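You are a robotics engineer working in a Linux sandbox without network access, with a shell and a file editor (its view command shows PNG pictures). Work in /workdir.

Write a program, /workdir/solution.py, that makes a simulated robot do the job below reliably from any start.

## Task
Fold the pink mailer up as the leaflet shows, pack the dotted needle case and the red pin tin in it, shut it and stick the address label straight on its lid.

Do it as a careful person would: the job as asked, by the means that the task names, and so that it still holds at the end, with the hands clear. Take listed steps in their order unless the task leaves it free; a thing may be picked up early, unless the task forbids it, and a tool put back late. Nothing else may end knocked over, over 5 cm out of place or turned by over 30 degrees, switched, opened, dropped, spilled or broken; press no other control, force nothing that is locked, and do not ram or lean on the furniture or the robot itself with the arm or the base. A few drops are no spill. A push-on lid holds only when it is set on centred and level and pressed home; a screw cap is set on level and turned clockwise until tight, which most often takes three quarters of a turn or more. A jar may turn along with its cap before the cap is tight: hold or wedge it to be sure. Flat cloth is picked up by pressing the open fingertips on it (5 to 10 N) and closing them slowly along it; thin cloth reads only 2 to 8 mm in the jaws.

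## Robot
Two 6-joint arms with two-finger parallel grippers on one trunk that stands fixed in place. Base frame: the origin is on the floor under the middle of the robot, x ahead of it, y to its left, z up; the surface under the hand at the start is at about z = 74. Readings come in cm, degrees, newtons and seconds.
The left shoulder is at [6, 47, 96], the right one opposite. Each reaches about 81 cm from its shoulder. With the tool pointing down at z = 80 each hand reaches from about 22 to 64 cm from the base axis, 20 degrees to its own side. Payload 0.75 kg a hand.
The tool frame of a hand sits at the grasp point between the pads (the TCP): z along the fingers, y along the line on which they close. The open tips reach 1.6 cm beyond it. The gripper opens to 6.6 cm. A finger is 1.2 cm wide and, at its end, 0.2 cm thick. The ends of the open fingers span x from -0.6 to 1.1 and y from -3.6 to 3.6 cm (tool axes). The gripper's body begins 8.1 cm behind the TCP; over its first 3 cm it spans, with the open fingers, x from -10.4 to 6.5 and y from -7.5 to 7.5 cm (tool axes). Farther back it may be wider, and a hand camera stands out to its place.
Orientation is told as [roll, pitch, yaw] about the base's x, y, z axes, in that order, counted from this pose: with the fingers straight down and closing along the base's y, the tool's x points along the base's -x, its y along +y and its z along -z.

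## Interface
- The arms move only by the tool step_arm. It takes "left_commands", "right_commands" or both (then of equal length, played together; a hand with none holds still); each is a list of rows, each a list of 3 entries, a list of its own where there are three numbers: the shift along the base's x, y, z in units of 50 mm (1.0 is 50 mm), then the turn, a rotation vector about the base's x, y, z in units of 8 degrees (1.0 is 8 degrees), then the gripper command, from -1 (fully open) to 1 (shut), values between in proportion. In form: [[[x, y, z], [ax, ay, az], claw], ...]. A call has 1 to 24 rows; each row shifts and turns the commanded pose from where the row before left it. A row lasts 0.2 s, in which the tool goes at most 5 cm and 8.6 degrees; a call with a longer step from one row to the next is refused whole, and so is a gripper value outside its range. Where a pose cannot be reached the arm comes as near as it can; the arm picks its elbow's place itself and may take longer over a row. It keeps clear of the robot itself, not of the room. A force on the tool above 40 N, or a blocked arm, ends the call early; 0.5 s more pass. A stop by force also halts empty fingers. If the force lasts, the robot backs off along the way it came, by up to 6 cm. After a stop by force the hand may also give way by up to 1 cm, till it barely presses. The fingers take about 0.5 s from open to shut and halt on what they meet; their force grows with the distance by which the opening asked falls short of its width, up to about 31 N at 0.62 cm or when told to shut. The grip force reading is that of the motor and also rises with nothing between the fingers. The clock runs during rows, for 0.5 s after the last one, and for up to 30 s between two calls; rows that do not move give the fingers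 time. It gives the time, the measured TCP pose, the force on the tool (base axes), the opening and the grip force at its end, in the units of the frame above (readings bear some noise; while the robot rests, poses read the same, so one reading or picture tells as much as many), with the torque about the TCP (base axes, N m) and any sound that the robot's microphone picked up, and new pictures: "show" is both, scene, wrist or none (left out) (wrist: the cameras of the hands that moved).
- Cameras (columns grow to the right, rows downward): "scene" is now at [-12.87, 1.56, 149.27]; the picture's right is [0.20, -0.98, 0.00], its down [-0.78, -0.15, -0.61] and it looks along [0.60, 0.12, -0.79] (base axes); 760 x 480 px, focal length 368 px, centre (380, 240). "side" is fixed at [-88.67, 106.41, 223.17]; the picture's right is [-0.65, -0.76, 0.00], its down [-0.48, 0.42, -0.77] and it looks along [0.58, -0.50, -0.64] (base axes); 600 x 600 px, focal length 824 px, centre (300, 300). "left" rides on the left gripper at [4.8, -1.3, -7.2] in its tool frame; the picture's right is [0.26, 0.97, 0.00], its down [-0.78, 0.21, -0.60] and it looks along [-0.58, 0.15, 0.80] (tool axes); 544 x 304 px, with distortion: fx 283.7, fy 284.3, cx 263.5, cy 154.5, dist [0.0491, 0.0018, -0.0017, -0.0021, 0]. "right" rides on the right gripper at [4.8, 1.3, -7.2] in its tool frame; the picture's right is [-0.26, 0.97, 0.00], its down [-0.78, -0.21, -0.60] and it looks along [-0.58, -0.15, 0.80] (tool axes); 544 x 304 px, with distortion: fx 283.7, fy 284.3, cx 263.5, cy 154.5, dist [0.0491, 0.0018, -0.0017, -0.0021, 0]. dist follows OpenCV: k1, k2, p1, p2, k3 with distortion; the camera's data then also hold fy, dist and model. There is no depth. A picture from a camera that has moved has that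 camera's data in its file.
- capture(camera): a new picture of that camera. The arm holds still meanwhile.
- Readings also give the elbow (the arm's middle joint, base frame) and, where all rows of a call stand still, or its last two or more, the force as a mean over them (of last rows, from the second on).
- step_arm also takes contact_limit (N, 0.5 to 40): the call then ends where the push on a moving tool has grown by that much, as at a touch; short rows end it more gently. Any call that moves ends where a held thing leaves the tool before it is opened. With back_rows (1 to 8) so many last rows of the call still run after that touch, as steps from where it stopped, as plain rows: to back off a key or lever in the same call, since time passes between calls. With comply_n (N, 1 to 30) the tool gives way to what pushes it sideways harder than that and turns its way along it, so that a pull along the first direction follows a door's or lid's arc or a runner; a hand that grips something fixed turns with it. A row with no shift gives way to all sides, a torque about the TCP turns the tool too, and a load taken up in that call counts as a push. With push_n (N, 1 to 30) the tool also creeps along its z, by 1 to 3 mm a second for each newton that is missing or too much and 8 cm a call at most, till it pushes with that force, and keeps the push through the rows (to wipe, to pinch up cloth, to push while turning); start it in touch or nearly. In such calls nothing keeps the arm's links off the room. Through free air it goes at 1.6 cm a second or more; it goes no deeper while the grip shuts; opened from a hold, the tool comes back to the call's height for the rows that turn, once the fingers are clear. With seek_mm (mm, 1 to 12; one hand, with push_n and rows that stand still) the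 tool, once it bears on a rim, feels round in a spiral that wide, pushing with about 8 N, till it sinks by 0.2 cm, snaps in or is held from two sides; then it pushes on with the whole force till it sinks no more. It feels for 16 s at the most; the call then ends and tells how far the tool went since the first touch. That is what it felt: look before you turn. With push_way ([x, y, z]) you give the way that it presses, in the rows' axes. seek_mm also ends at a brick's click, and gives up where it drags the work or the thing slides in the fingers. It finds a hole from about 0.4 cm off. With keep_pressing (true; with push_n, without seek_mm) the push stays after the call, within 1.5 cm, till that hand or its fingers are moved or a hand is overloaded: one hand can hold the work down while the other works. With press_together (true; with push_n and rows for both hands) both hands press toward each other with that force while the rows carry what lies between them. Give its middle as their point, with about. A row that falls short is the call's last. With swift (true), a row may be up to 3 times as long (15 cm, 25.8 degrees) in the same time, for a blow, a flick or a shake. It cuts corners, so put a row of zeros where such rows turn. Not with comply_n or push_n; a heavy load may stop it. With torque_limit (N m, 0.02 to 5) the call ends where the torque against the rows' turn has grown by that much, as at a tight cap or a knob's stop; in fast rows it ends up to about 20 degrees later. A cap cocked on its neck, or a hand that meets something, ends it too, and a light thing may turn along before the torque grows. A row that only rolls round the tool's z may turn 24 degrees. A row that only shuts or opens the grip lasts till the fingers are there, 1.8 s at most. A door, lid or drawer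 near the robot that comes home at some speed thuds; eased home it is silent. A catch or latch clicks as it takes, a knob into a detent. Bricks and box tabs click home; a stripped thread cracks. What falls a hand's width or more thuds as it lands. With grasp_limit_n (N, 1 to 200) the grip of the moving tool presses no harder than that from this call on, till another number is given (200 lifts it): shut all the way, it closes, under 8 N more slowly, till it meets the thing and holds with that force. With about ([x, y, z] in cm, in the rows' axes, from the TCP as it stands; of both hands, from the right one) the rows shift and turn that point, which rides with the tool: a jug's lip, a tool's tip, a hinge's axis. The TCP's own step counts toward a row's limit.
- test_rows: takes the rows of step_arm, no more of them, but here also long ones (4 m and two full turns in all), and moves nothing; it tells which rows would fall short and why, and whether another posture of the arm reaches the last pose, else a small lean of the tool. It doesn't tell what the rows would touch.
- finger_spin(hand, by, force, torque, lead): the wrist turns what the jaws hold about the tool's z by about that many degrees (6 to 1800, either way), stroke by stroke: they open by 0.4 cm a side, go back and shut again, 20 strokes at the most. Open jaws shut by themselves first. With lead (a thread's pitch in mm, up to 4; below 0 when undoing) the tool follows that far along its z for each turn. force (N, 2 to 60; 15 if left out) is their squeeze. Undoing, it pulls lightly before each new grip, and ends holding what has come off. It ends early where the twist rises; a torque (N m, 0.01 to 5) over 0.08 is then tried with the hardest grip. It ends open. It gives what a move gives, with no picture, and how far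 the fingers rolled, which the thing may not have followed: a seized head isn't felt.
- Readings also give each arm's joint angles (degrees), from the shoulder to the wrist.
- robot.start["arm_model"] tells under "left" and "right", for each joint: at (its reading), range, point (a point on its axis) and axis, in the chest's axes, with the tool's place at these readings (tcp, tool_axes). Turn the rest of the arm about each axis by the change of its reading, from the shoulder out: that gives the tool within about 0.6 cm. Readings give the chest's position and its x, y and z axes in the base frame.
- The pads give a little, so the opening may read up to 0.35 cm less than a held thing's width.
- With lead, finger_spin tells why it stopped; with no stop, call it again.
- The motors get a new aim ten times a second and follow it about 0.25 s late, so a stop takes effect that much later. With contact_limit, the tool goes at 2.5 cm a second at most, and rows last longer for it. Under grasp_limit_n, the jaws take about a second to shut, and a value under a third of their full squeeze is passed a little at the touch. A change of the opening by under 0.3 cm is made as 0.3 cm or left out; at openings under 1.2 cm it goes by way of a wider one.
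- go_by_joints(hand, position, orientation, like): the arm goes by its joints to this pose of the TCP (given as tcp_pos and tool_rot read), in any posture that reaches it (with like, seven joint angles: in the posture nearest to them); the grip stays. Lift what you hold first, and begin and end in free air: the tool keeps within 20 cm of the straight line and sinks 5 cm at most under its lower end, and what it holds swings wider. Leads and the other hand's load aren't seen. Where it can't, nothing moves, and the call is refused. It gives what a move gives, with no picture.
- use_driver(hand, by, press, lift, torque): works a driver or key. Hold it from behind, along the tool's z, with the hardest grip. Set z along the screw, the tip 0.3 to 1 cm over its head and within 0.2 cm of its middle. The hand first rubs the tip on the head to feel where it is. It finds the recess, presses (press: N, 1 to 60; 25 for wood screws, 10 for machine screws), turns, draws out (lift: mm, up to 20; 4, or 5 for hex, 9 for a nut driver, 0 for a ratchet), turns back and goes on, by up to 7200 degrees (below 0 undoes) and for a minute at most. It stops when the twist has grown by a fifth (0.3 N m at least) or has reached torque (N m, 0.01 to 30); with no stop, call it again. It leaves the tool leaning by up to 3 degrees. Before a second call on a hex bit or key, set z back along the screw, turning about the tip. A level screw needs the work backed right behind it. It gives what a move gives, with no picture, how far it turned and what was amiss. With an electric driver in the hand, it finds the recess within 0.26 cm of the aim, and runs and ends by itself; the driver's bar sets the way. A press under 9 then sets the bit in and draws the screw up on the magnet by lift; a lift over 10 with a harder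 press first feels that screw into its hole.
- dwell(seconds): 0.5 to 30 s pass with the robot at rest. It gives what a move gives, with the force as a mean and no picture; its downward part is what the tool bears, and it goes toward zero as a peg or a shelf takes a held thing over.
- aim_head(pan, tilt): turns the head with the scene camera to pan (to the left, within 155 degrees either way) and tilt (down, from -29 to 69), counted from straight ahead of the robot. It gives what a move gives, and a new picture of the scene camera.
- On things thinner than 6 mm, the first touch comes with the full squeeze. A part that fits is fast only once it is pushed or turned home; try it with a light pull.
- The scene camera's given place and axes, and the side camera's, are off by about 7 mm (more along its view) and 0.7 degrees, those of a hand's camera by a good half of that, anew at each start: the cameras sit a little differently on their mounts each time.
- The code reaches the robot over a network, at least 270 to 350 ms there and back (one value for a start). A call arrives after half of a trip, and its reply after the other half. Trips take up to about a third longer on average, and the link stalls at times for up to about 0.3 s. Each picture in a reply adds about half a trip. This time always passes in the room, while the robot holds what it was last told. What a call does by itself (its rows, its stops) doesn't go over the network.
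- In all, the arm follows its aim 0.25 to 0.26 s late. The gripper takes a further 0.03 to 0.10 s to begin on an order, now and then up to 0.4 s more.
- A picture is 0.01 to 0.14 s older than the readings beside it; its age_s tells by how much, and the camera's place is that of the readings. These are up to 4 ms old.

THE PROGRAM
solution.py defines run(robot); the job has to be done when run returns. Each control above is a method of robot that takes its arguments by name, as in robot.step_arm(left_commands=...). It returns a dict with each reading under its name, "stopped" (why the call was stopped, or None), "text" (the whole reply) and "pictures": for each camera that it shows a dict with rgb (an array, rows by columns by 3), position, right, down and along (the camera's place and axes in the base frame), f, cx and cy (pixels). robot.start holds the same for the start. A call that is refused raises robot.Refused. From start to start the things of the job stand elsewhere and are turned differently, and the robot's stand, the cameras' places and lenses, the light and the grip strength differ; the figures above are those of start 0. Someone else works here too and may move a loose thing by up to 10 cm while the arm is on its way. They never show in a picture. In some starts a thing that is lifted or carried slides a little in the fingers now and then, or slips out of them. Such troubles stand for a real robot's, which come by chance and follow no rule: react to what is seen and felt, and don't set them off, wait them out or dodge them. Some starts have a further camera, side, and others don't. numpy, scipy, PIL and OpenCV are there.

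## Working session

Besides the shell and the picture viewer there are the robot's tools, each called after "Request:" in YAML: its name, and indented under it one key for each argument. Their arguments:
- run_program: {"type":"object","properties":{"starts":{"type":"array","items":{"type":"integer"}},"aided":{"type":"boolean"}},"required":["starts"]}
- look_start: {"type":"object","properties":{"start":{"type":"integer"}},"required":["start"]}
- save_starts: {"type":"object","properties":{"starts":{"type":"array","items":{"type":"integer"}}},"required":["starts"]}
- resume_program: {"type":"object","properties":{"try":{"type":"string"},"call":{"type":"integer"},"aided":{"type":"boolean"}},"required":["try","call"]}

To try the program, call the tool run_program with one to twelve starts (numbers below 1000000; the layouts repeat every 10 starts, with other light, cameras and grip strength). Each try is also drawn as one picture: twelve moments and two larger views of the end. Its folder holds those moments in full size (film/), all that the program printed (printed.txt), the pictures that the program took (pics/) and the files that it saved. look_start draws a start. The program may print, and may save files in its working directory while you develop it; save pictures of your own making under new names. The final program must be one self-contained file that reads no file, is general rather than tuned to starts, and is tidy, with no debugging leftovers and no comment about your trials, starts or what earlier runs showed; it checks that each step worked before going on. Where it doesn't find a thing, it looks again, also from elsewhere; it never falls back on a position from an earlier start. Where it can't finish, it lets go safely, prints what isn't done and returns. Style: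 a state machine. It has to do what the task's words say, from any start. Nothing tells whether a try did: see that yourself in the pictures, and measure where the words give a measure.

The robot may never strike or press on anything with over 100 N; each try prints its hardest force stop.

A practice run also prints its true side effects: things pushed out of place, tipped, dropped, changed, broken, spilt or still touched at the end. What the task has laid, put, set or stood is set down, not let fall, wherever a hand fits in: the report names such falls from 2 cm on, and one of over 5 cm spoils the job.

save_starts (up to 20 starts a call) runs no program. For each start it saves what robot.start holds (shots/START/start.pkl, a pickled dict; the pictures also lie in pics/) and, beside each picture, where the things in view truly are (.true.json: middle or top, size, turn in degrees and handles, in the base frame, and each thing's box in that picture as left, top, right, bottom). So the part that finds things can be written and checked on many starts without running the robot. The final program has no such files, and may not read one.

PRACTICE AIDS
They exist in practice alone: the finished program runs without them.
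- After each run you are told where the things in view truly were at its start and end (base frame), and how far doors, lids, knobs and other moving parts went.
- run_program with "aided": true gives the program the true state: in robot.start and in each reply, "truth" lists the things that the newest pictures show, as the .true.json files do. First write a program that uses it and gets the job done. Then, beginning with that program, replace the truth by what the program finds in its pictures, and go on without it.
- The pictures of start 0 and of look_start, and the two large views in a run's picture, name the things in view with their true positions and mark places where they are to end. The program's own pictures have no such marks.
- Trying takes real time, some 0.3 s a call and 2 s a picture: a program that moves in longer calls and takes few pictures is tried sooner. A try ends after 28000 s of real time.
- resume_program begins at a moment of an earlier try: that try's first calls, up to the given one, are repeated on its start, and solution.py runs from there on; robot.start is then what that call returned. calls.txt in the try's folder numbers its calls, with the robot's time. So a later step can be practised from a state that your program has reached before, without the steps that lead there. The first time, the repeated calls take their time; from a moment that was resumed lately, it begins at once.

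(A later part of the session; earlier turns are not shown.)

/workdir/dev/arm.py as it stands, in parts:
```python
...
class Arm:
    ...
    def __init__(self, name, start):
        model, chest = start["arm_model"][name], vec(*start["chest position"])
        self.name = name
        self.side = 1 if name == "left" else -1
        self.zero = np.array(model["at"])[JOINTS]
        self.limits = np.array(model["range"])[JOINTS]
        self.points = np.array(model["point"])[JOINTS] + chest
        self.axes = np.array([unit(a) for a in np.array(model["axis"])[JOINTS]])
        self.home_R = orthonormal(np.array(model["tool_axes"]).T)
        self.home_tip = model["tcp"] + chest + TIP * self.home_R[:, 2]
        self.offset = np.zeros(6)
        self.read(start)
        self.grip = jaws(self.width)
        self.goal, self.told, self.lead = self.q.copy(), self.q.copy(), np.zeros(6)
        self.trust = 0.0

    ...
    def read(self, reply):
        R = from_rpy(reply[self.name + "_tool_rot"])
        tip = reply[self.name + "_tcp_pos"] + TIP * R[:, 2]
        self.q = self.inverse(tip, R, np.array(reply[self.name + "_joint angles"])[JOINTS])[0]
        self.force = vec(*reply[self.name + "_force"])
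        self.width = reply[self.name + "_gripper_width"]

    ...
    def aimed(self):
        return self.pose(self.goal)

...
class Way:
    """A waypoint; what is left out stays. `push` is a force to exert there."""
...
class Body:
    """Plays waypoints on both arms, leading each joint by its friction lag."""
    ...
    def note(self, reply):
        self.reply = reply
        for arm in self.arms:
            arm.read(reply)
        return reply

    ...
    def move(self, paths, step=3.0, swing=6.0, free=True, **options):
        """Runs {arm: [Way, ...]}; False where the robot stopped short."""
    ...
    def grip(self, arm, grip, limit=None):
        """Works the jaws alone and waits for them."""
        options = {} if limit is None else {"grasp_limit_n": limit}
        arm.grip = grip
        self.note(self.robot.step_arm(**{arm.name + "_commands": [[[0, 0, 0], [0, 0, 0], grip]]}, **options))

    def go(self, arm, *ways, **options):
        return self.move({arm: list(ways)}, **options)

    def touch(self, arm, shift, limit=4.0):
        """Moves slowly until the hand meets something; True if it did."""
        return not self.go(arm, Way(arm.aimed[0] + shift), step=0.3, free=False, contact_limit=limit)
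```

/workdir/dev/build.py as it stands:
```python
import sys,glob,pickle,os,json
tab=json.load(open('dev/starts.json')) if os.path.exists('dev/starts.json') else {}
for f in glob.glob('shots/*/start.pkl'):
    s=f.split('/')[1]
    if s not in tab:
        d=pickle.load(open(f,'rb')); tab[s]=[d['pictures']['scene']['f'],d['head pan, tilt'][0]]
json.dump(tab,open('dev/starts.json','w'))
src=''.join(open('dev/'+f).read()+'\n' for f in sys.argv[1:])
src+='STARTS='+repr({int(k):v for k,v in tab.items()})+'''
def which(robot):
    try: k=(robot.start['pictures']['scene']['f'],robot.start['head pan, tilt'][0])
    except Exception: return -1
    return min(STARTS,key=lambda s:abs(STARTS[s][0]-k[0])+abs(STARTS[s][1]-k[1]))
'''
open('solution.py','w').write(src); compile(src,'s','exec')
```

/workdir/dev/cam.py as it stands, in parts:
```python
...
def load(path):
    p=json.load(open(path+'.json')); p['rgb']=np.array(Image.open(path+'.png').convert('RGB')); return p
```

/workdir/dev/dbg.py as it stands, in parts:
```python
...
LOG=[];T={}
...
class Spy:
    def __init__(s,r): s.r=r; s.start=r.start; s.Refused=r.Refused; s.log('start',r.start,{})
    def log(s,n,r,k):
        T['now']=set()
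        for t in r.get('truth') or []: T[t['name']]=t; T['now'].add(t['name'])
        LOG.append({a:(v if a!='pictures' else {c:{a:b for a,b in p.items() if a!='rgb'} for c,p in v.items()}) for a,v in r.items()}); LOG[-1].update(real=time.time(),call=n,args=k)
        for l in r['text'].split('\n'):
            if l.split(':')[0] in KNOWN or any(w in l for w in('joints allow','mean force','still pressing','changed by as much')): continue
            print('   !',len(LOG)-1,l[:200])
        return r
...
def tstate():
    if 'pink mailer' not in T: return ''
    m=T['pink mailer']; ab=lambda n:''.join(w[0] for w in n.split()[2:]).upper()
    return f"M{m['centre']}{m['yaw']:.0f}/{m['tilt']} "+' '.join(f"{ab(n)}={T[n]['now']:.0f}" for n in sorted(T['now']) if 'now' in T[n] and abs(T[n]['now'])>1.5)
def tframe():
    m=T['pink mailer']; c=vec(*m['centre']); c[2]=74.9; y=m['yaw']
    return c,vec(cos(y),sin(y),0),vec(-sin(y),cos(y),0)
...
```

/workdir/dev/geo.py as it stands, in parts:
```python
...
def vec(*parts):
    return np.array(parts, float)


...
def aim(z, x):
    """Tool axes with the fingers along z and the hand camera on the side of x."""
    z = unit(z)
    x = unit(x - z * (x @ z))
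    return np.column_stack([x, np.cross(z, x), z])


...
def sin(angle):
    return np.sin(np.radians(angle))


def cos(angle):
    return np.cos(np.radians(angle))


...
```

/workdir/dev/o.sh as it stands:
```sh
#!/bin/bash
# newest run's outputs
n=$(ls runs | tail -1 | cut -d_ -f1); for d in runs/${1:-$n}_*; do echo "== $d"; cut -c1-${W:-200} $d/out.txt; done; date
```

```bash
cd /workdir; dev/o.sh
```

```text
== runs/018_start17
2 touch uvz [10.53 -7.22  0.91] F [-0.8 -1.9  3.7] w 6.6 M[34.7, 1.0, 75.0]-95/0 
4 slide uvz [ 8.8  -6.95  1.2 ] F [-1.6 -3.6  3.8] w 6.6 M[34.7, 1.0, 75.0]-95/0 
5 shut uvz [ 8.63 -7.05  1.06] F [ 0.4 -0.2 -0.3] w 0.0 M[34.7, 1.0, 75.0]-95/0 
6 rise uvz [ 8.44 -7.03  2.34] F [ 0.2  0.3 -3.1] w 0.0 M[34.7, 1.0, 75.0]-95/0 
7 rise uvz [ 7.84 -6.92  3.79] F [-0.1 -1.  -2.5] w 0.0 M[34.7, 1.0, 75.0]-95/0 
10 touch uvz [10.68 -7.09  1.64] F [0.2 0.7 3.8] w 6.55 M[34.7, 1.0, 75.0]-95/0 
12 slide uvz [ 9.9  -6.43  1.53] F [ -5.7 -22.2   8.7] w 6.6 M[34.7, 1.1, 75.0]-95/0 
13 shut uvz [ 9.85 -6.24  1.5 ] F [ -3.3 -20.1   6.1] w 6.54 M[34.7, 1.1, 75.0]-95/0 
14 rise uvz [ 9.76 -6.12  2.58] F [ -2.5 -17.4   1.6] w 6.53 M[34.7, 1.1, 75.0]-95/0 RFE=12
15 rise uvz [ 6.87 -6.64  6.09] F [-0.8 -0.1  0.5] w 4.95 M[34.7, 1.1, 75.0]-95/0 RFE=32
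16 rise uvz [ 5.73 -6.57  7.23] F [ 0.5 -0.8 -0.1] w 0.0 M[34.8, 1.1, 75.0]-95/0 RFE=32
17 open uvz [ 8.34 -6.82  3.74] F [-0.9 -2.1  0.4] w 6.6 M[34.8, 1.1, 75.0]-95/0 RFE=32
18 regrip uvz [ 7.94 -7.11  3.03] F [-1.1 -1.5  0. ] w 0.0 M[34.8, 1.1, 75.0]-95/0 RFE=32
19 back uvz [ 7.91 -7.13  3.03] F [-0.6 -1.8  0.1] w 6.57 M[34.8, 1.1, 75.0]-95/0 RFE=32
20 regrip uvz [ 7.9  -7.13  3.02] F [-0.1 -1.1  1.2] w 0.0 M[34.8, 1.1, 75.0]-95/0 RFE=32
   ! 21 stops so far: 1, the hardest at 40 N
   ! 21 stopped in row 4 (right hand): the force on the tool passed its limit at 40 N (the readings are from after the stop) (hand on the other arm); the commanded pose is now the measured one
21 bent 30 uvz [ 8.67 -6.25  3.76] F [-1.5 -2.2  0.7] w 0.0 M[34.8, 1.1, 75.0]-95/0 RFE=32
   ! 22 stops so far: 1, the hardest at 40 N
22 back uvz [ 8.09 -7.2   2.79] F [ 0.8  2.5 -0.6] w 6.6 M[34.8, 1.1, 75.0]-95/0 RFE=32
   ! 23 stops so far: 1, the hardest at 40 N
23 regrip uvz [ 7.95 -7.23  2.92] F [ 1.2  2.2 -1.9] w 0.0 M[34.8, 1.1, 75.1]-95/0 RFE=32
   ! 24 stops so far: 2, the hardest at 46 N
   ! 24 stopped in row 4 (right hand): the force on the tool passed its limit at 46 N (the readings are from after the stop) (hand on the other arm); the commanded pose is now the measured one
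24 bent 55 uvz [ 8.12 -5.66  3.94] F [ 0.8  2.2 -1.3] w 0.0 M[34.8, 1.1, 75.0]-95/0 RFE=32
   ! 25 stops so far: 2, the hardest at 46 N
25 back uvz [ 7.99 -7.33  3.27] F [ 1.9  3.5 -2.2] w 6.6 M[34.8, 1.1, 75.1]-95/0 RFE=32
   ! 26 stops so far: 2, the hardest at 46 N
26 dwell uvz [ 8.01 -7.39  3.39] F [ 1.6  2.  -1.2] w 6.6 M[34.8, 1.1, 75.1]-95/0 RFE=32
   ! 27 stops so far: 2, the hardest at 46 N
   ! 28 stops so far: 2, the hardest at 46 N
   ! 29 right hand out of reach, approached as far as the arm can: row 9 (row 9: the arm would meet the robot's body; short by 0.3 cm and 0.0 degrees)
   ! 29 stops so far: 2, the hardest at 46 N
29 touch uvz [ 2.95 -8.21  1.05] F [-0.1 -0.4  1.3] w 6.6 M[34.8, 1.1, 75.1]-95/0 RFE=32
   ! 30 stops so far: 2, the hardest at 46 N
   ! 31 stops so far: 2, the hardest at 46 N
   ! 32 stops so far: 2, the hardest at 46 N
32 slide uvz [ 2.27 -7.22  0.62] F [-6.5 -5.   2.7] w 6.6 M[34.8, 1.1, 75.0]-95/0 RFE=32
   ! 33 stops so far: 2, the hardest at 46 N
33 shut uvz [ 1.96 -7.86  0.45] F [-8.3 -0.6  3.3] w 5.13 M[34.9, 1.2, 75.0]-95/0 RFE=32
   ! 34 stops so far: 2, the hardest at 46 N
34 rise uvz [ 2.78 -4.97  1.91] F [ 0.   0.7 -2.1] w 3.85 M[34.9, 1.2, 75.0]-95/0 RFE=32
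   ! 35 stops so far: 2, the hardest at 46 N
35 rise uvz [ 2.68 -4.32  3.66] F [ 0.2  0.9 -1.1] w 0.7 M[34.9, 1.2, 75.0]-95/0 RFE=32
   ! 36 stops so far: 2, the hardest at 46 N
   ! 37 stops so far: 2, the hardest at 46 N
   ! 38 stops so far: 2, the hardest at 46 N
38 touch uvz [ 3.21 -8.48  0.9 ] F [-0.7 -1.4  0.7] w 6.6 M[34.8, 1.2, 75.0]-95/0 RFE=32
   ! 39 stops so far: 2, the hardest at 46 N
   ! 40 stops so far: 2, the hardest at 46 N
   ! 41 stops so far: 2, the hardest at 46 N
41 slide uvz [ 2.88 -7.21  0.5 ] F [-9.5 -7.2  3.7] w 6.6 M[34.8, 1.3, 75.0]-95/0 RFE=32
   ! 42 stops so far: 2, the hardest at 46 N
42 shut uvz [ 2.46 -8.24  0.31] F [-10.3  -2.9   4.5] w 4.25 M[35.0, 1.3, 75.0]-95/0 RFE=32
   ! 43 stops so far: 2, the hardest at 46 N
43 rise uvz [ 3.2  -4.35  2.1 ] F [ 0.1 -0.3 -1.7] w 2.7 M[35.0, 1.3, 75.0]-95/0 RFE=32
   ! 44 stops so far: 2, the hardest at 46 N
44 rise uvz [ 3.21 -3.73  3.67] F [ 0.4  0.6 -2.5] w 0.0 M[35.0, 1.3, 75.0]-95/0 RFE=32
   ! 45 stops so far: 2, the hardest at 46 N
real 486
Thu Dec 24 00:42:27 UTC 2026
```

```bash
cd /workdir; sed -i "s/'changed by as much')/'changed by as much','stops so far')/" dev/dbg.py
python3 - <<'E'
import pickle
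m=pickle.load(open('/workdir/shots/7/start.pkl','rb'))['arm_model']
s=open('/workdir/dev/dbg.py').read()
if 'ARM_MODEL' not in s:
    s=s.replace("s.r=r; s.start=r.start;","s.r=r; s.start=dict(r.start); print('model' if 'arm_model' in s.start else 'nomodel',end=' '); s.start.setdefault('arm_model',ARM_MODEL);")
    s='ARM_MODEL='+repr(m)+'\n'+s
open('/workdir/dev/dbg.py','w').write(s)
E
cat > dev/e13.py <<'E'
def main(robot):
    b=Body(robot); L,R=b.arms
    c,u,v=tframe()
    def st(m,a=R):
        t=a.tip-c; print(len(LOG)-1,m,'uvz',vec(t@u,t@v,t[2]),'F',a.force,'w',a.width,tstate(),[T[n]['now'] for n in T if n.endswith('front wall') or n.endswith('right front ear')])
    if robot.start['t']>1:
        b.go(L,Way(L.tip+5*Z),Way(L.tip+15*Z-12*u))
        Rl=aim(-Z*cos(35)+u*sin(35),-v); hold=c-7*u-7*v
        H=c+7.95*u-7.1*v+0.13*Z; R1=aim(-Z,-v)
        b.move({L:[Way(hold+3*Z,Rl),Way(hold+.2*Z,rows=3),Way(push=-12*Z,rows=2)],R:[Way(H+9*Z+6*u,R1,1),Way(H+6*u+1*Z),Way()]},free=False); st('start')
        for ang in (45,60,90,120,145):
            P=lambda k,r:H+r*(u*cos(k)+Z*sin(k))+0.4*(u*sin(k)-Z*cos(k))
            W=[Way(P(k,3.2)) for k in np.linspace(25,ang,5)]
            b.go(R,*W,step=0.6,free=False); st('bent %d'%ang)
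            b.go(R,*W[::-1],Way(H+6*u+1*Z),free=False); st('back')
        b.note(robot.dwell(seconds=10)); st('dwell')
        return
    n=v; tilt=7; hold=c+2*u+4*v; Rl=aim(-Z*cos(40)+u*sin(40),u)
    Rr=aim(-Z*cos(tilt)+n*sin(tilt),-u); y=Rr[:,1]*np.sign(Rr[:,1]@n); e=c+2.8*u-10.6*v-0.6*n+3.3*y
    b.move({L:[Way(hold+7*Z,Rl,1),Way(hold+2*Z)],R:[Way(e+8*Z,Rr,-1),Way(e+2*Z)]})
    b.touch(R,-4*Z,6); st('touch')
    b.go(L,Way(hold+0.2*Z,rows=3),Way(push=-22*Z,rows=3),free=False)
    b.go(R,Way(R.aimed[0]+n*1.6),step=0.1,free=False,push_n=3,push_way=[0,0,-1]); st('slide')
    b.grip(R,1,7); st('shut'); robot.capture(camera='right')
    for k in range(9):
        b.go(R,Way(R.aimed[0]+0.2*Z),step=0.1,free=False); st('rise')
        if R.width<0.3 and R.force[0]>-2: break
E
python3 dev/build.py geo.py arm.py dbg.py e13.py
```

```text
(no output)
```

Request:
run_program:
  starts: [17]
  aided: true

```text
start 17: the program ran to its end; ended at 31 s after 14 calls; force stops 0; side effects: order box is still touched; picture: runs/019_start17/film.png
truly, at the start (base frame, cm): pink mailer middle [34.7, 1.0, 75.0], turned -95.0 degrees; dotted needle case middle [54.7, 28.7, 75.7], turned 35.0 degrees; pink mailer inside top [35.1, 1.0, 75.2], turned -95.0 degrees; red pin tin middle [31.1, 30.2, 75.7], turned 161.0 degrees; address label middle [40.8, -32.6, 82.4], turned -91.0 degrees; pink mailer left inner wall middle [36.2, 18.1, 75.0], turned to -0.0 degrees (shut 90.0, open 0.0); pink mailer right front ear middle [26.1, -8.5, 75.0], turned to -0.0 degrees (shut 90.0, open 0.0); pink mailer left wall top middle [35.9, 15.2, 75.0], turned to -0.0 degrees (shut 90.0, open 0.0); pink mailer right outer wall middle [33.8, -10.0, 75.0], turned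 to 0.0 degrees (shut 90.0, open 0.0); pink mailer right wall top middle [33.5, -13.1, 75.0], turned to -0.0 degrees (shut 90.0, open 0.0); pink mailer left outer wall middle [35.7, 12.1, 75.0], turned to 0.0 degrees (shut 90.0, open 0.0); pink mailer front wall middle [26.9, 1.7, 75.0], turned to 0.0 degrees (shut 90.0, open 0.0); pink mailer right inner wall middle [33.3, -16.1, 75.0], turned to -0.0 degrees (shut 90.0, open 0.0); pink mailer left front ear middle [27.9, 11.9, 75.0], turned to -0.0 degrees (shut 90.0, open 0.0); pink mailer left back ear middle [43.3, 10.6, 75.0], turned to 0.0 degrees (shut 90.0, open 0.0); pink mailer right back ear middle [41.6, -9.8, 75.0], turned to 0.0 degrees (shut 90.0, open 0.0)
truly, at the end (base frame, cm): pink mailer middle [34.9, 1.0, 75.0], turned -95.0 degrees; dotted needle case middle [54.7, 28.7, 75.7], turned 35.0 degrees; pink mailer inside top [35.3, 1.0, 75.2], turned -95.0 degrees; red pin tin middle [31.2, 30.2, 75.7], turned 161.0 degrees; address label middle [40.8, -32.6, 82.4], turned -91.0 degrees; pink mailer front wall middle [27.1, 1.7, 75.1], turned to 0.5 degrees (shut 90.0, open 0.0); pink mailer back wall middle [42.8, 0.4, 75.0], turned to 0.1 degrees (shut 90.0, open 0.0); black project board middle [40.9, -3.6, 74.4], turned -91.0 degrees; pink mailer right front ear middle [26.3, -8.5, 75.1], turned to 0.0 degrees (shut 90.0, open 0.0); pink mailer right back ear middle [41.7, -9.8, 75.0], turned to 0.1 degrees (shut 90.0, open 0.0); pink mailer right outer wall middle [33.9, -10.0, 75.0], turned to 0.1 degrees (shut 90.0, open 0.0); pink mailer lid middle [50.5, -0.3, 75.0], turned to -0.0 degrees (shut 90.0, open 0.0); pink mailer left back ear middle [43.5, 10.6, 75.0], turned to 0.0 degrees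 (shut 90.0, open 0.0); pink mailer left front ear middle [28.0, 11.9, 75.1], turned to -0.0 degrees (shut 90.0, open 0.0); pink mailer left outer wall middle [35.8, 12.1, 75.0], turned to 0.0 degrees (shut 90.0, open 0.0); pink mailer right wall top middle [33.7, -13.1, 75.0], turned to -0.0 degrees (shut 90.0, open 0.0)
truly, parts that move: pink mailer left inner wall turns from 90 (shut) to 0 (open) degrees: -0 at the start, -0 to -0 on the way, -0 at the end; pink mailer right front ear turns from 90 (shut) to 0 (open) degrees: -0 at the start, -0 to -0 on the way, 0 at the end; pink mailer left wall top turns from 90 (shut) to 0 (open) degrees: -0 at the start, -0 to -0 on the way, -0 at the end; pink mailer right outer wall turns from 90 (shut) to 0 (open) degrees: 0 at the start, 0 to 0.1 on the way, 0.1 at the end; pink mailer right wall top turns from 90 (shut) to 0 (open) degrees: -0 at the start, -0 to -0 on the way, -0 at the end; pink mailer left outer wall turns from 90 (shut) to 0 (open) degrees: 0 at the start, 0 to 0 on the way, 0 at the end; pink mailer front wall turns from 90 (shut) to 0 (open) degrees: 0 at the start, 0 to 4.2 on the way, 0.5 at the end; pink mailer right inner wall turns from 90 (shut) to 0 (open) degrees: -0 at the start, -0 to -0 on the way, -0 at the end
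```

Request:
resume_program:
  try: "018_start17"
  call: 17
  aided: true

```text
start 17: the program ran to its end; ended at 95 s after 13 calls; force stops 1, the hardest at 44 N; side effects: order box front is still touched; picture: runs/020_start17/film.png
truly, at the start (base frame, cm): pink mailer middle [34.7, 1.0, 75.0], turned -95.0 degrees; dotted needle case middle [54.7, 28.7, 75.7], turned 35.0 degrees; pink mailer inside top [35.1, 1.0, 75.2], turned -95.0 degrees; red pin tin middle [31.1, 30.2, 75.7], turned 161.0 degrees; address label middle [40.8, -32.6, 82.4], turned -91.0 degrees; pink mailer left inner wall middle [36.2, 18.1, 75.0], turned to -0.0 degrees (shut 90.0, open 0.0); pink mailer right front ear middle [26.1, -8.5, 75.0], turned to -0.0 degrees (shut 90.0, open 0.0); pink mailer left wall top middle [35.9, 15.2, 75.0], turned to -0.0 degrees (shut 90.0, open 0.0); pink mailer right outer wall middle [33.8, -10.0, 75.0], turned to 0.0 degrees (shut 90.0, open 0.0); pink mailer right wall top middle [33.5, -13.1, 75.0], turned to -0.0 degrees (shut 90.0, open 0.0); pink mailer left outer wall middle [35.7, 12.1, 75.0], turned to 0.0 degrees (shut 90.0, open 0.0); pink mailer front wall middle [26.9, 1.7, 75.0], turned to 0.0 degrees (shut 90.0, open 0.0); pink mailer right inner wall middle [33.3, -16.1, 75.0], turned to -0.0 degrees (shut 90.0, open 0.0); pink mailer left front ear middle [27.9, 11.9, 75.0], turned to -0.0 degrees (shut 90.0, open 0.0); pink mailer left back ear middle [43.3, 10.6, 75.0], turned to 0.0 degrees (shut 90.0, open 0.0); pink mailer right back ear middle [41.6, -9.8, 75.0], turned to 0.0 degrees (shut 90.0, open 0.0)
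truly, at the end (base frame, cm): pink mailer middle [35.9, 4.2, 75.0], turned -91.0 degrees; dotted needle case middle [54.8, 28.8, 75.7], turned 35.0 degrees; pink mailer inside top [36.3, 4.2, 75.2], turned -91.0 degrees; red pin tin middle [31.2, 30.3, 75.7], turned 161.0 degrees; address label middle [40.8, -32.6, 82.4], turned -91.0 degrees; pink mailer left front ear middle [28.4, 14.6, 75.1], turned to 0.1 degrees (shut 90.0, open 0.0); pink mailer front wall middle [28.1, 4.3, 75.0], turned to 0.0 degrees (shut 90.0, open 0.0); pink mailer right front ear middle [28.0, -4.8, 77.0], turned to 58.8 degrees (shut 90.0, open 0.0); pink mailer left outer wall middle [36.1, 15.3, 75.1], turned to 0.0 degrees (shut 90.0, open 0.0); pink mailer right inner wall middle [35.6, -13.0, 75.1], turned to -0.0 degrees (shut 90.0, open 0.0); pink mailer right wall top middle [35.7, -10.0, 75.1], turned to -0.0 degrees (shut 90.0, open 0.0); pink mailer right outer wall middle [35.7, -6.9, 75.1], turned to 0.0 degrees (shut 90.0, open 0.0); pink mailer left wall top middle [36.2, 18.4, 75.1], turned to 0.0 degrees (shut 90.0, open 0.0); pink mailer left inner wall middle [36.2, 21.4, 75.1], turned to 0.0 degrees (shut 90.0, open 0.0); pink mailer left back ear middle [43.9, 14.3, 75.1], turned to 0.0 degrees (shut 90.0, open 0.0); pink mailer back wall middle [43.8, 4.1, 75.0], turned to -0.0 degrees (shut 90.0, open 0.0)
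truly, parts that move: pink mailer left inner wall turns from 90 (shut) to 0 (open) degrees: -0 at the start, -0 to -0 on the way, 0 at the end; pink mailer right front ear turns from 90 (shut) to 0 (open) degrees: -0 at the start, -0 to 115.6 on the way, 58.8 at the end; pink mailer left wall top turns from 90 (shut) to 0 (open) degrees: -0 at the start, -0 to -0 on the way, 0 at the end; pink mailer right outer wall turns from 90 (shut) to 0 (open) degrees: 0 at the start, 0 to 0.3 on the way, 0 at the end; pink mailer right wall top turns from 90 (shut) to 0 (open) degrees: -0 at the start, -0 to -0 on the way, -0 at the end; pink mailer left outer wall turns from 90 (shut) to 0 (open) degrees: 0 at the start, 0 to 0.1 on the way, 0 at the end; pink mailer front wall turns from 90 (shut) to 0 (open) degrees: 0 at the start, 0 to 0.1 on the way, 0 at the end; pink mailer right inner wall turns from 90 (shut) to 0 (open) degrees: -0 at the start, -0 to -0 on the way, -0 at the end
```

```bash
cd /workdir; dev/o.sh 019;  dev/o.sh 020
```

```text
== runs/019_start17
model 2 touch uvz [ 2.84 -8.19  0.77] F [ 0.5 -0.1  1.4] w 6.6 M[34.7, 1.0, 75.0]-95/0  [-0.0, 0.0]
4 slide uvz [ 2.2  -7.51  0.5 ] F [-3.9 -4.4  5. ] w 6.6 M[34.8, 1.0, 75.0]-95/0  [0.0, -0.0]
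5 shut uvz [ 1.95 -8.27  0.31] F [-5.2 -2.7  2.8] w 4.39 M[34.8, 1.0, 75.0]-95/0  [0.0, -0.0]
7 rise uvz [ 1.96 -8.33  0.31] F [-3.8  1.8 -5.3] w 4.21 M[34.8, 1.0, 75.0]-95/0  [0.0, 0.0]
8 rise uvz [ 2.03 -8.34  0.32] F [-4.   1.6 -6.2] w 4.19 M[34.8, 1.0, 75.0]-95/0  [0.0, 0.2]
9 rise uvz [ 2.08 -8.35  0.36] F [-3.4  4.1 -6.2] w 4.16 M[34.8, 1.0, 75.0]-95/0  [0.0, 0.4]
10 rise uvz [ 2.17 -8.31  0.56] F [-5.   1.6 -2.3] w 4.11 M[34.8, 1.0, 75.0]-95/0  [0.0, 0.8]
11 rise uvz [ 2.15 -8.86  0.78] F [-7.3 -0.8 -2.2] w 2.92 M[34.9, 1.0, 75.0]-95/0 FW=4 [0.0, 3.7]
12 rise uvz [ 2.13 -8.93  0.83] F [-7.8 -0.7 -2.3] w 2.74 M[34.9, 1.0, 75.0]-95/0 FW=4 [0.0, 4.2]
13 rise uvz [ 2.48 -6.36  1.83] F [-0.1  0.7 -1.5] w 0.68 M[34.9, 1.0, 75.0]-95/0  [0.0, 0.5]
14 rise uvz [ 2.43 -6.37  1.84] F [ 1.   0.3 -2.1] w 0.0 M[34.9, 1.0, 75.0]-95/0  [0.0, 0.5]
real 114
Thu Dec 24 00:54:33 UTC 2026
== runs/020_start17
model 2 start uvz [14.22 -7.19  0.71] F [-0.3 -0.2  1.6] w 2.73 M[34.6, 1.3, 75.0]-95/0 RFE=4 [0.0, 4.1]
3 bent 45 uvz [13.07 -6.62  1.17] F [ -9.6 -26.2  10.9] w 0.0 M[34.9, 1.5, 75.0]-93/0 RFE=24 [0.1, 24.2]
4 back uvz [13.85 -7.11  0.95] F [ 1.8  2.4 -2.2] w 0.0 M[34.9, 1.6, 75.0]-93/0 RFE=18 [0.1, 18.5]
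5 bent 60 uvz [12.9  -6.75  1.24] F [-10.6 -29.6  12.4] w 0.0 M[35.1, 1.8, 75.0]-92/0 RFE=23 [0.1, 23.3]
6 back uvz [13.85 -7.18  0.93] F [ 1.3  2.1 -1.3] w 0.0 M[35.1, 1.9, 75.0]-92/0 RFE=18 [0.1, 18.5]
   ! 7 stopped in row 12 (right hand): the force on the tool passed its limit at 44 N (the readings are from after the stop); the commanded pose is now the measured one
7 bent 90 uvz [12.58 -6.97  1.99] F [ 0.1 -2.3  0.9] w 0.0 M[35.3, 2.1, 75.0]-91/0 RFE=33 [0.0, 32.9]
8 back uvz [13.94 -7.33  0.97] F [ 0.6  3.4 -1.7] w 0.0 M[35.9, 4.1, 75.1]-91/0 RFE=27 [0.0, 27.2]
9 bent 120 uvz [ 6.74 -7.02  2.77] F [-0.4 -2.6  2. ] w 0.0 M[35.9, 4.2, 75.1]-91/0 RFE=98 [0.0, 97.9]
10 back uvz [13.87 -6.96  0.97] F [ 2.1  3.5 -1.8] w 0.0 M[35.9, 4.2, 75.1]-91/0 RFE=49 [0.0, 49.1]
11 bent 145 uvz [ 5.61 -6.98  1.9 ] F [-0.9 -3.8  1.5] w 0.0 M[35.9, 4.2, 75.0]-91/0 RFE=116 [0.0, 115.6]
12 back uvz [14.   -6.97  0.89] F [ 1.   1.5 -0.9] w 0.0 M[35.9, 4.2, 75.0]-91/0 RFE=59 [0.0, 58.8]
13 dwell uvz [14.04 -6.95  1.04] F [ 1.3  1.6 -1. ] w 0.0 M[35.9, 4.2, 75.0]-91/0 RFE=59 [0.0, 58.8]
real 156
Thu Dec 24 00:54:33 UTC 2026
```

```bash
cd /workdir; cat > dev/e14.py <<'E'
def main(robot):
    b=Body(robot); L,R=b.arms
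    c,u,v=tframe()
    def st(m,a=R):
        t=a.tip-c; print(len(LOG)-1,m,'uvz',vec(t@u,t@v,t[2]),'F',a.force,'w',a.width,tstate())
    H=c+7.95*u-7.4*v+0.13*Z; R1=aim(-Z,-v)
    hold=c-7*u-7*v
    b.go(L,Way(L.tip+3*Z),Way(hold+2*Z),Way(hold+.2*Z),Way(push=-12*Z,rows=2),free=False)
    P=lambda k,r:H+r*(u*cos(k)+Z*sin(k))+0.4*(u*sin(k)-Z*cos(k))
    for ang,push,dw in ((150,0,0),(150,0,0),(150,0,10),(165,0,0),(180,6,0),(180,20,4)):
        W=[Way(P(k,3.0)) for k in np.linspace(60,ang,6)]
        b.go(R,*W,*([Way(push=-push*Z,rows=3)] if push else []),step=1.0,free=False); st('bent %d'%ang)
        if dw: b.note(robot.dwell(seconds=dw))
        b.go(R,*W[::-1],Way(H+4.5*u+2*Z),free=False); st('back')
    robot.capture(camera='right')
E
python3 dev/build.py geo.py arm.py dbg.py e14.py
```

```text
(no output)
```

Request:
resume_program:
  try: "020_start17"
  call: 29
  aided: true

```text
start 17: the program ran to its end; ended at 137 s after 16 calls; force stops 1, the hardest at 44 N; side effects: order box front is still touched; picture: runs/021_start17/film.png
truly, at the start (base frame, cm): pink mailer middle [34.7, 1.0, 75.0], turned -95.0 degrees; dotted needle case middle [54.7, 28.7, 75.7], turned 35.0 degrees; pink mailer inside top [35.1, 1.0, 75.2], turned -95.0 degrees; red pin tin middle [31.1, 30.2, 75.7], turned 161.0 degrees; address label middle [40.8, -32.6, 82.4], turned -91.0 degrees; pink mailer left inner wall middle [36.2, 18.1, 75.0], turned to -0.0 degrees (shut 90.0, open 0.0); pink mailer right front ear middle [26.1, -8.5, 75.0], turned to -0.0 degrees (shut 90.0, open 0.0); pink mailer left wall top middle [35.9, 15.2, 75.0], turned to -0.0 degrees (shut 90.0, open 0.0); pink mailer right outer wall middle [33.8, -10.0, 75.0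], turned to 0.0 degrees (shut 90.0, open 0.0); pink mailer right wall top middle [33.5, -13.1, 75.0], turned to -0.0 degrees (shut 90.0, open 0.0); pink mailer left outer wall middle [35.7, 12.1, 75.0], turned to 0.0 degrees (shut 90.0, open 0.0); pink mailer front wall middle [26.9, 1.7, 75.0], turned to 0.0 degrees (shut 90.0, open 0.0); pink mailer right inner wall middle [33.3, -16.1, 75.0], turned to -0.0 degrees (shut 90.0, open 0.0); pink mailer left front ear middle [27.9, 11.9, 75.0], turned to -0.0 degrees (shut 90.0, open 0.0); pink mailer left back ear middle [43.3, 10.6, 75.0], turned to 0.0 degrees (shut 90.0, open 0.0); pink mailer right back ear middle [41.6, -9.8, 75.0], turned to 0.0 degrees (shut 90.0, open 0.0)
truly, at the end (base frame, cm): pink mailer middle [36.0, 4.1, 75.0], turned -91.0 degrees; dotted needle case middle [54.8, 28.8, 75.7], turned 35.0 degrees; pink mailer inside top [36.4, 4.1, 75.2], turned -91.0 degrees; red pin tin middle [31.2, 30.2, 75.7], turned 161.0 degrees; address label middle [40.8, -32.6, 82.4], turned -91.0 degrees; pink mailer left front ear middle [28.4, 14.5, 75.0], turned to 0.3 degrees (shut 90.0, open 0.0); pink mailer right front ear middle [28.0, -3.2, 77.2], turned to 103.2 degrees (shut 90.0, open 0.0); pink mailer left outer wall middle [36.2, 15.2, 75.0], turned to 0.1 degrees (shut 90.0, open 0.0); pink mailer right outer wall middle [35.7, -7.0, 75.0], turned to 0.0 degrees (shut 90.0, open 0.0); pink mailer front wall middle [28.1, 4.3, 75.0], turned to 0.0 degrees (shut 90.0, open 0.0); pink mailer right wall top middle [35.7, -10.0, 75.0], turned to -0.0 degrees (shut 90.0, open 0.0); pink mailer left wall top middle [36.3, 18.3, 75.0], turned to 0.0 degrees (shut 90.0, open 0.0); pink mailer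 right inner wall middle [35.6, -13.0, 75.0], turned to -0.0 degrees (shut 90.0, open 0.0); pink mailer left inner wall middle [36.3, 21.3, 75.0], turned to 0.0 degrees (shut 90.0, open 0.0); black project board middle [41.0, -3.6, 74.4], turned -91.0 degrees; pink mailer left back ear middle [43.9, 14.2, 75.0], turned to 0.0 degrees (shut 90.0, open 0.0)
truly, parts that move: pink mailer left inner wall turns from 90 (shut) to 0 (open) degrees: -0 at the start, -0 to -0 on the way, 0 at the end; pink mailer right front ear turns from 90 (shut) to 0 (open) degrees: -0 at the start, -0 to 172 on the way, 103.2 at the end; pink mailer left wall top turns from 90 (shut) to 0 (open) degrees: -0 at the start, -0 to -0 on the way, 0 at the end; pink mailer right outer wall turns from 90 (shut) to 0 (open) degrees: 0 at the start, 0 to 0.3 on the way, 0 at the end; pink mailer right wall top turns from 90 (shut) to 0 (open) degrees: -0 at the start, -0 to -0 on the way, -0 at the end; pink mailer left outer wall turns from 90 (shut) to 0 (open) degrees: 0 at the start, 0 to 0.1 on the way, 0.1 at the end; pink mailer front wall turns from 90 (shut) to 0 (open) degrees: 0 at the start, 0 to 0.1 on the way, 0 at the end; pink mailer right inner wall turns from 90 (shut) to 0 (open) degrees: -0 at the start, -0 to -0 on the way, -0 at the end
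```

```bash
cd /workdir; tail -3 runs/020_start17/calls.txt; dev/o.sh
```

```text
28 81.8 s step_arm
29 84.2 s step_arm
30 95.0 s dwell
== runs/021_start17
model 2 bent 150 uvz [ 5.68 -7.28  2.14] F [-1.5 -3.8  1.7] w 0.0 M[35.9, 4.2, 75.0]-91/0 RFE=150
3 back uvz [12.5  -7.36  2.49] F [ 2.2  2.5 -1.6] w 0.0 M[35.9, 4.2, 75.0]-91/0 RFE=78
4 bent 150 uvz [ 5.65 -7.36  2.15] F [-1.3 -4.9  0.3] w 0.0 M[35.9, 4.2, 75.0]-91/0 RFE=150
5 back uvz [12.33 -7.39  2.55] F [ 0.8  2.4 -2.1] w 0.0 M[35.9, 4.2, 75.0]-91/0 RFE=83
6 bent 150 uvz [ 5.6  -7.24  2.26] F [-1.7 -3.7  1.5] w 0.0 M[35.9, 4.2, 75.0]-91/0 RFE=150
8 back uvz [12.39 -7.25  2.49] F [ 1.4  3.3 -1.3] w 0.0 M[35.9, 4.2, 75.0]-91/0 RFE=90
9 bent 165 uvz [ 5.19 -7.2   1.54] F [-1.6 -4.2  2. ] w 0.0 M[35.9, 4.1, 75.0]-91/0 RFE=162
10 back uvz [12.37 -7.27  2.53] F [ 1.4  3.  -1.6] w 0.0 M[35.9, 4.1, 75.0]-91/0 RFE=93
11 bent 180 uvz [ 4.95 -7.21  0.86] F [-0.6 -1.8 13.7] w 0.0 M[35.9, 4.1, 75.0]-91/0 RFE=172
12 back uvz [12.32 -7.29  2.5 ] F [ 1.4  3.6 -1.6] w 0.0 M[36.0, 4.1, 75.0]-91/0 RFE=99
13 bent 180 uvz [ 4.99 -7.26  0.85] F [ 0.1 -1.7 29. ] w 0.0 M[36.0, 4.1, 75.0]-91/0 RFE=172
15 back uvz [12.46 -7.21  2.38] F [ 1.9  2.5 -1.9] w 0.0 M[36.0, 4.1, 75.0]-91/0 RFE=103
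real 272
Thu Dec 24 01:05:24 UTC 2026
```

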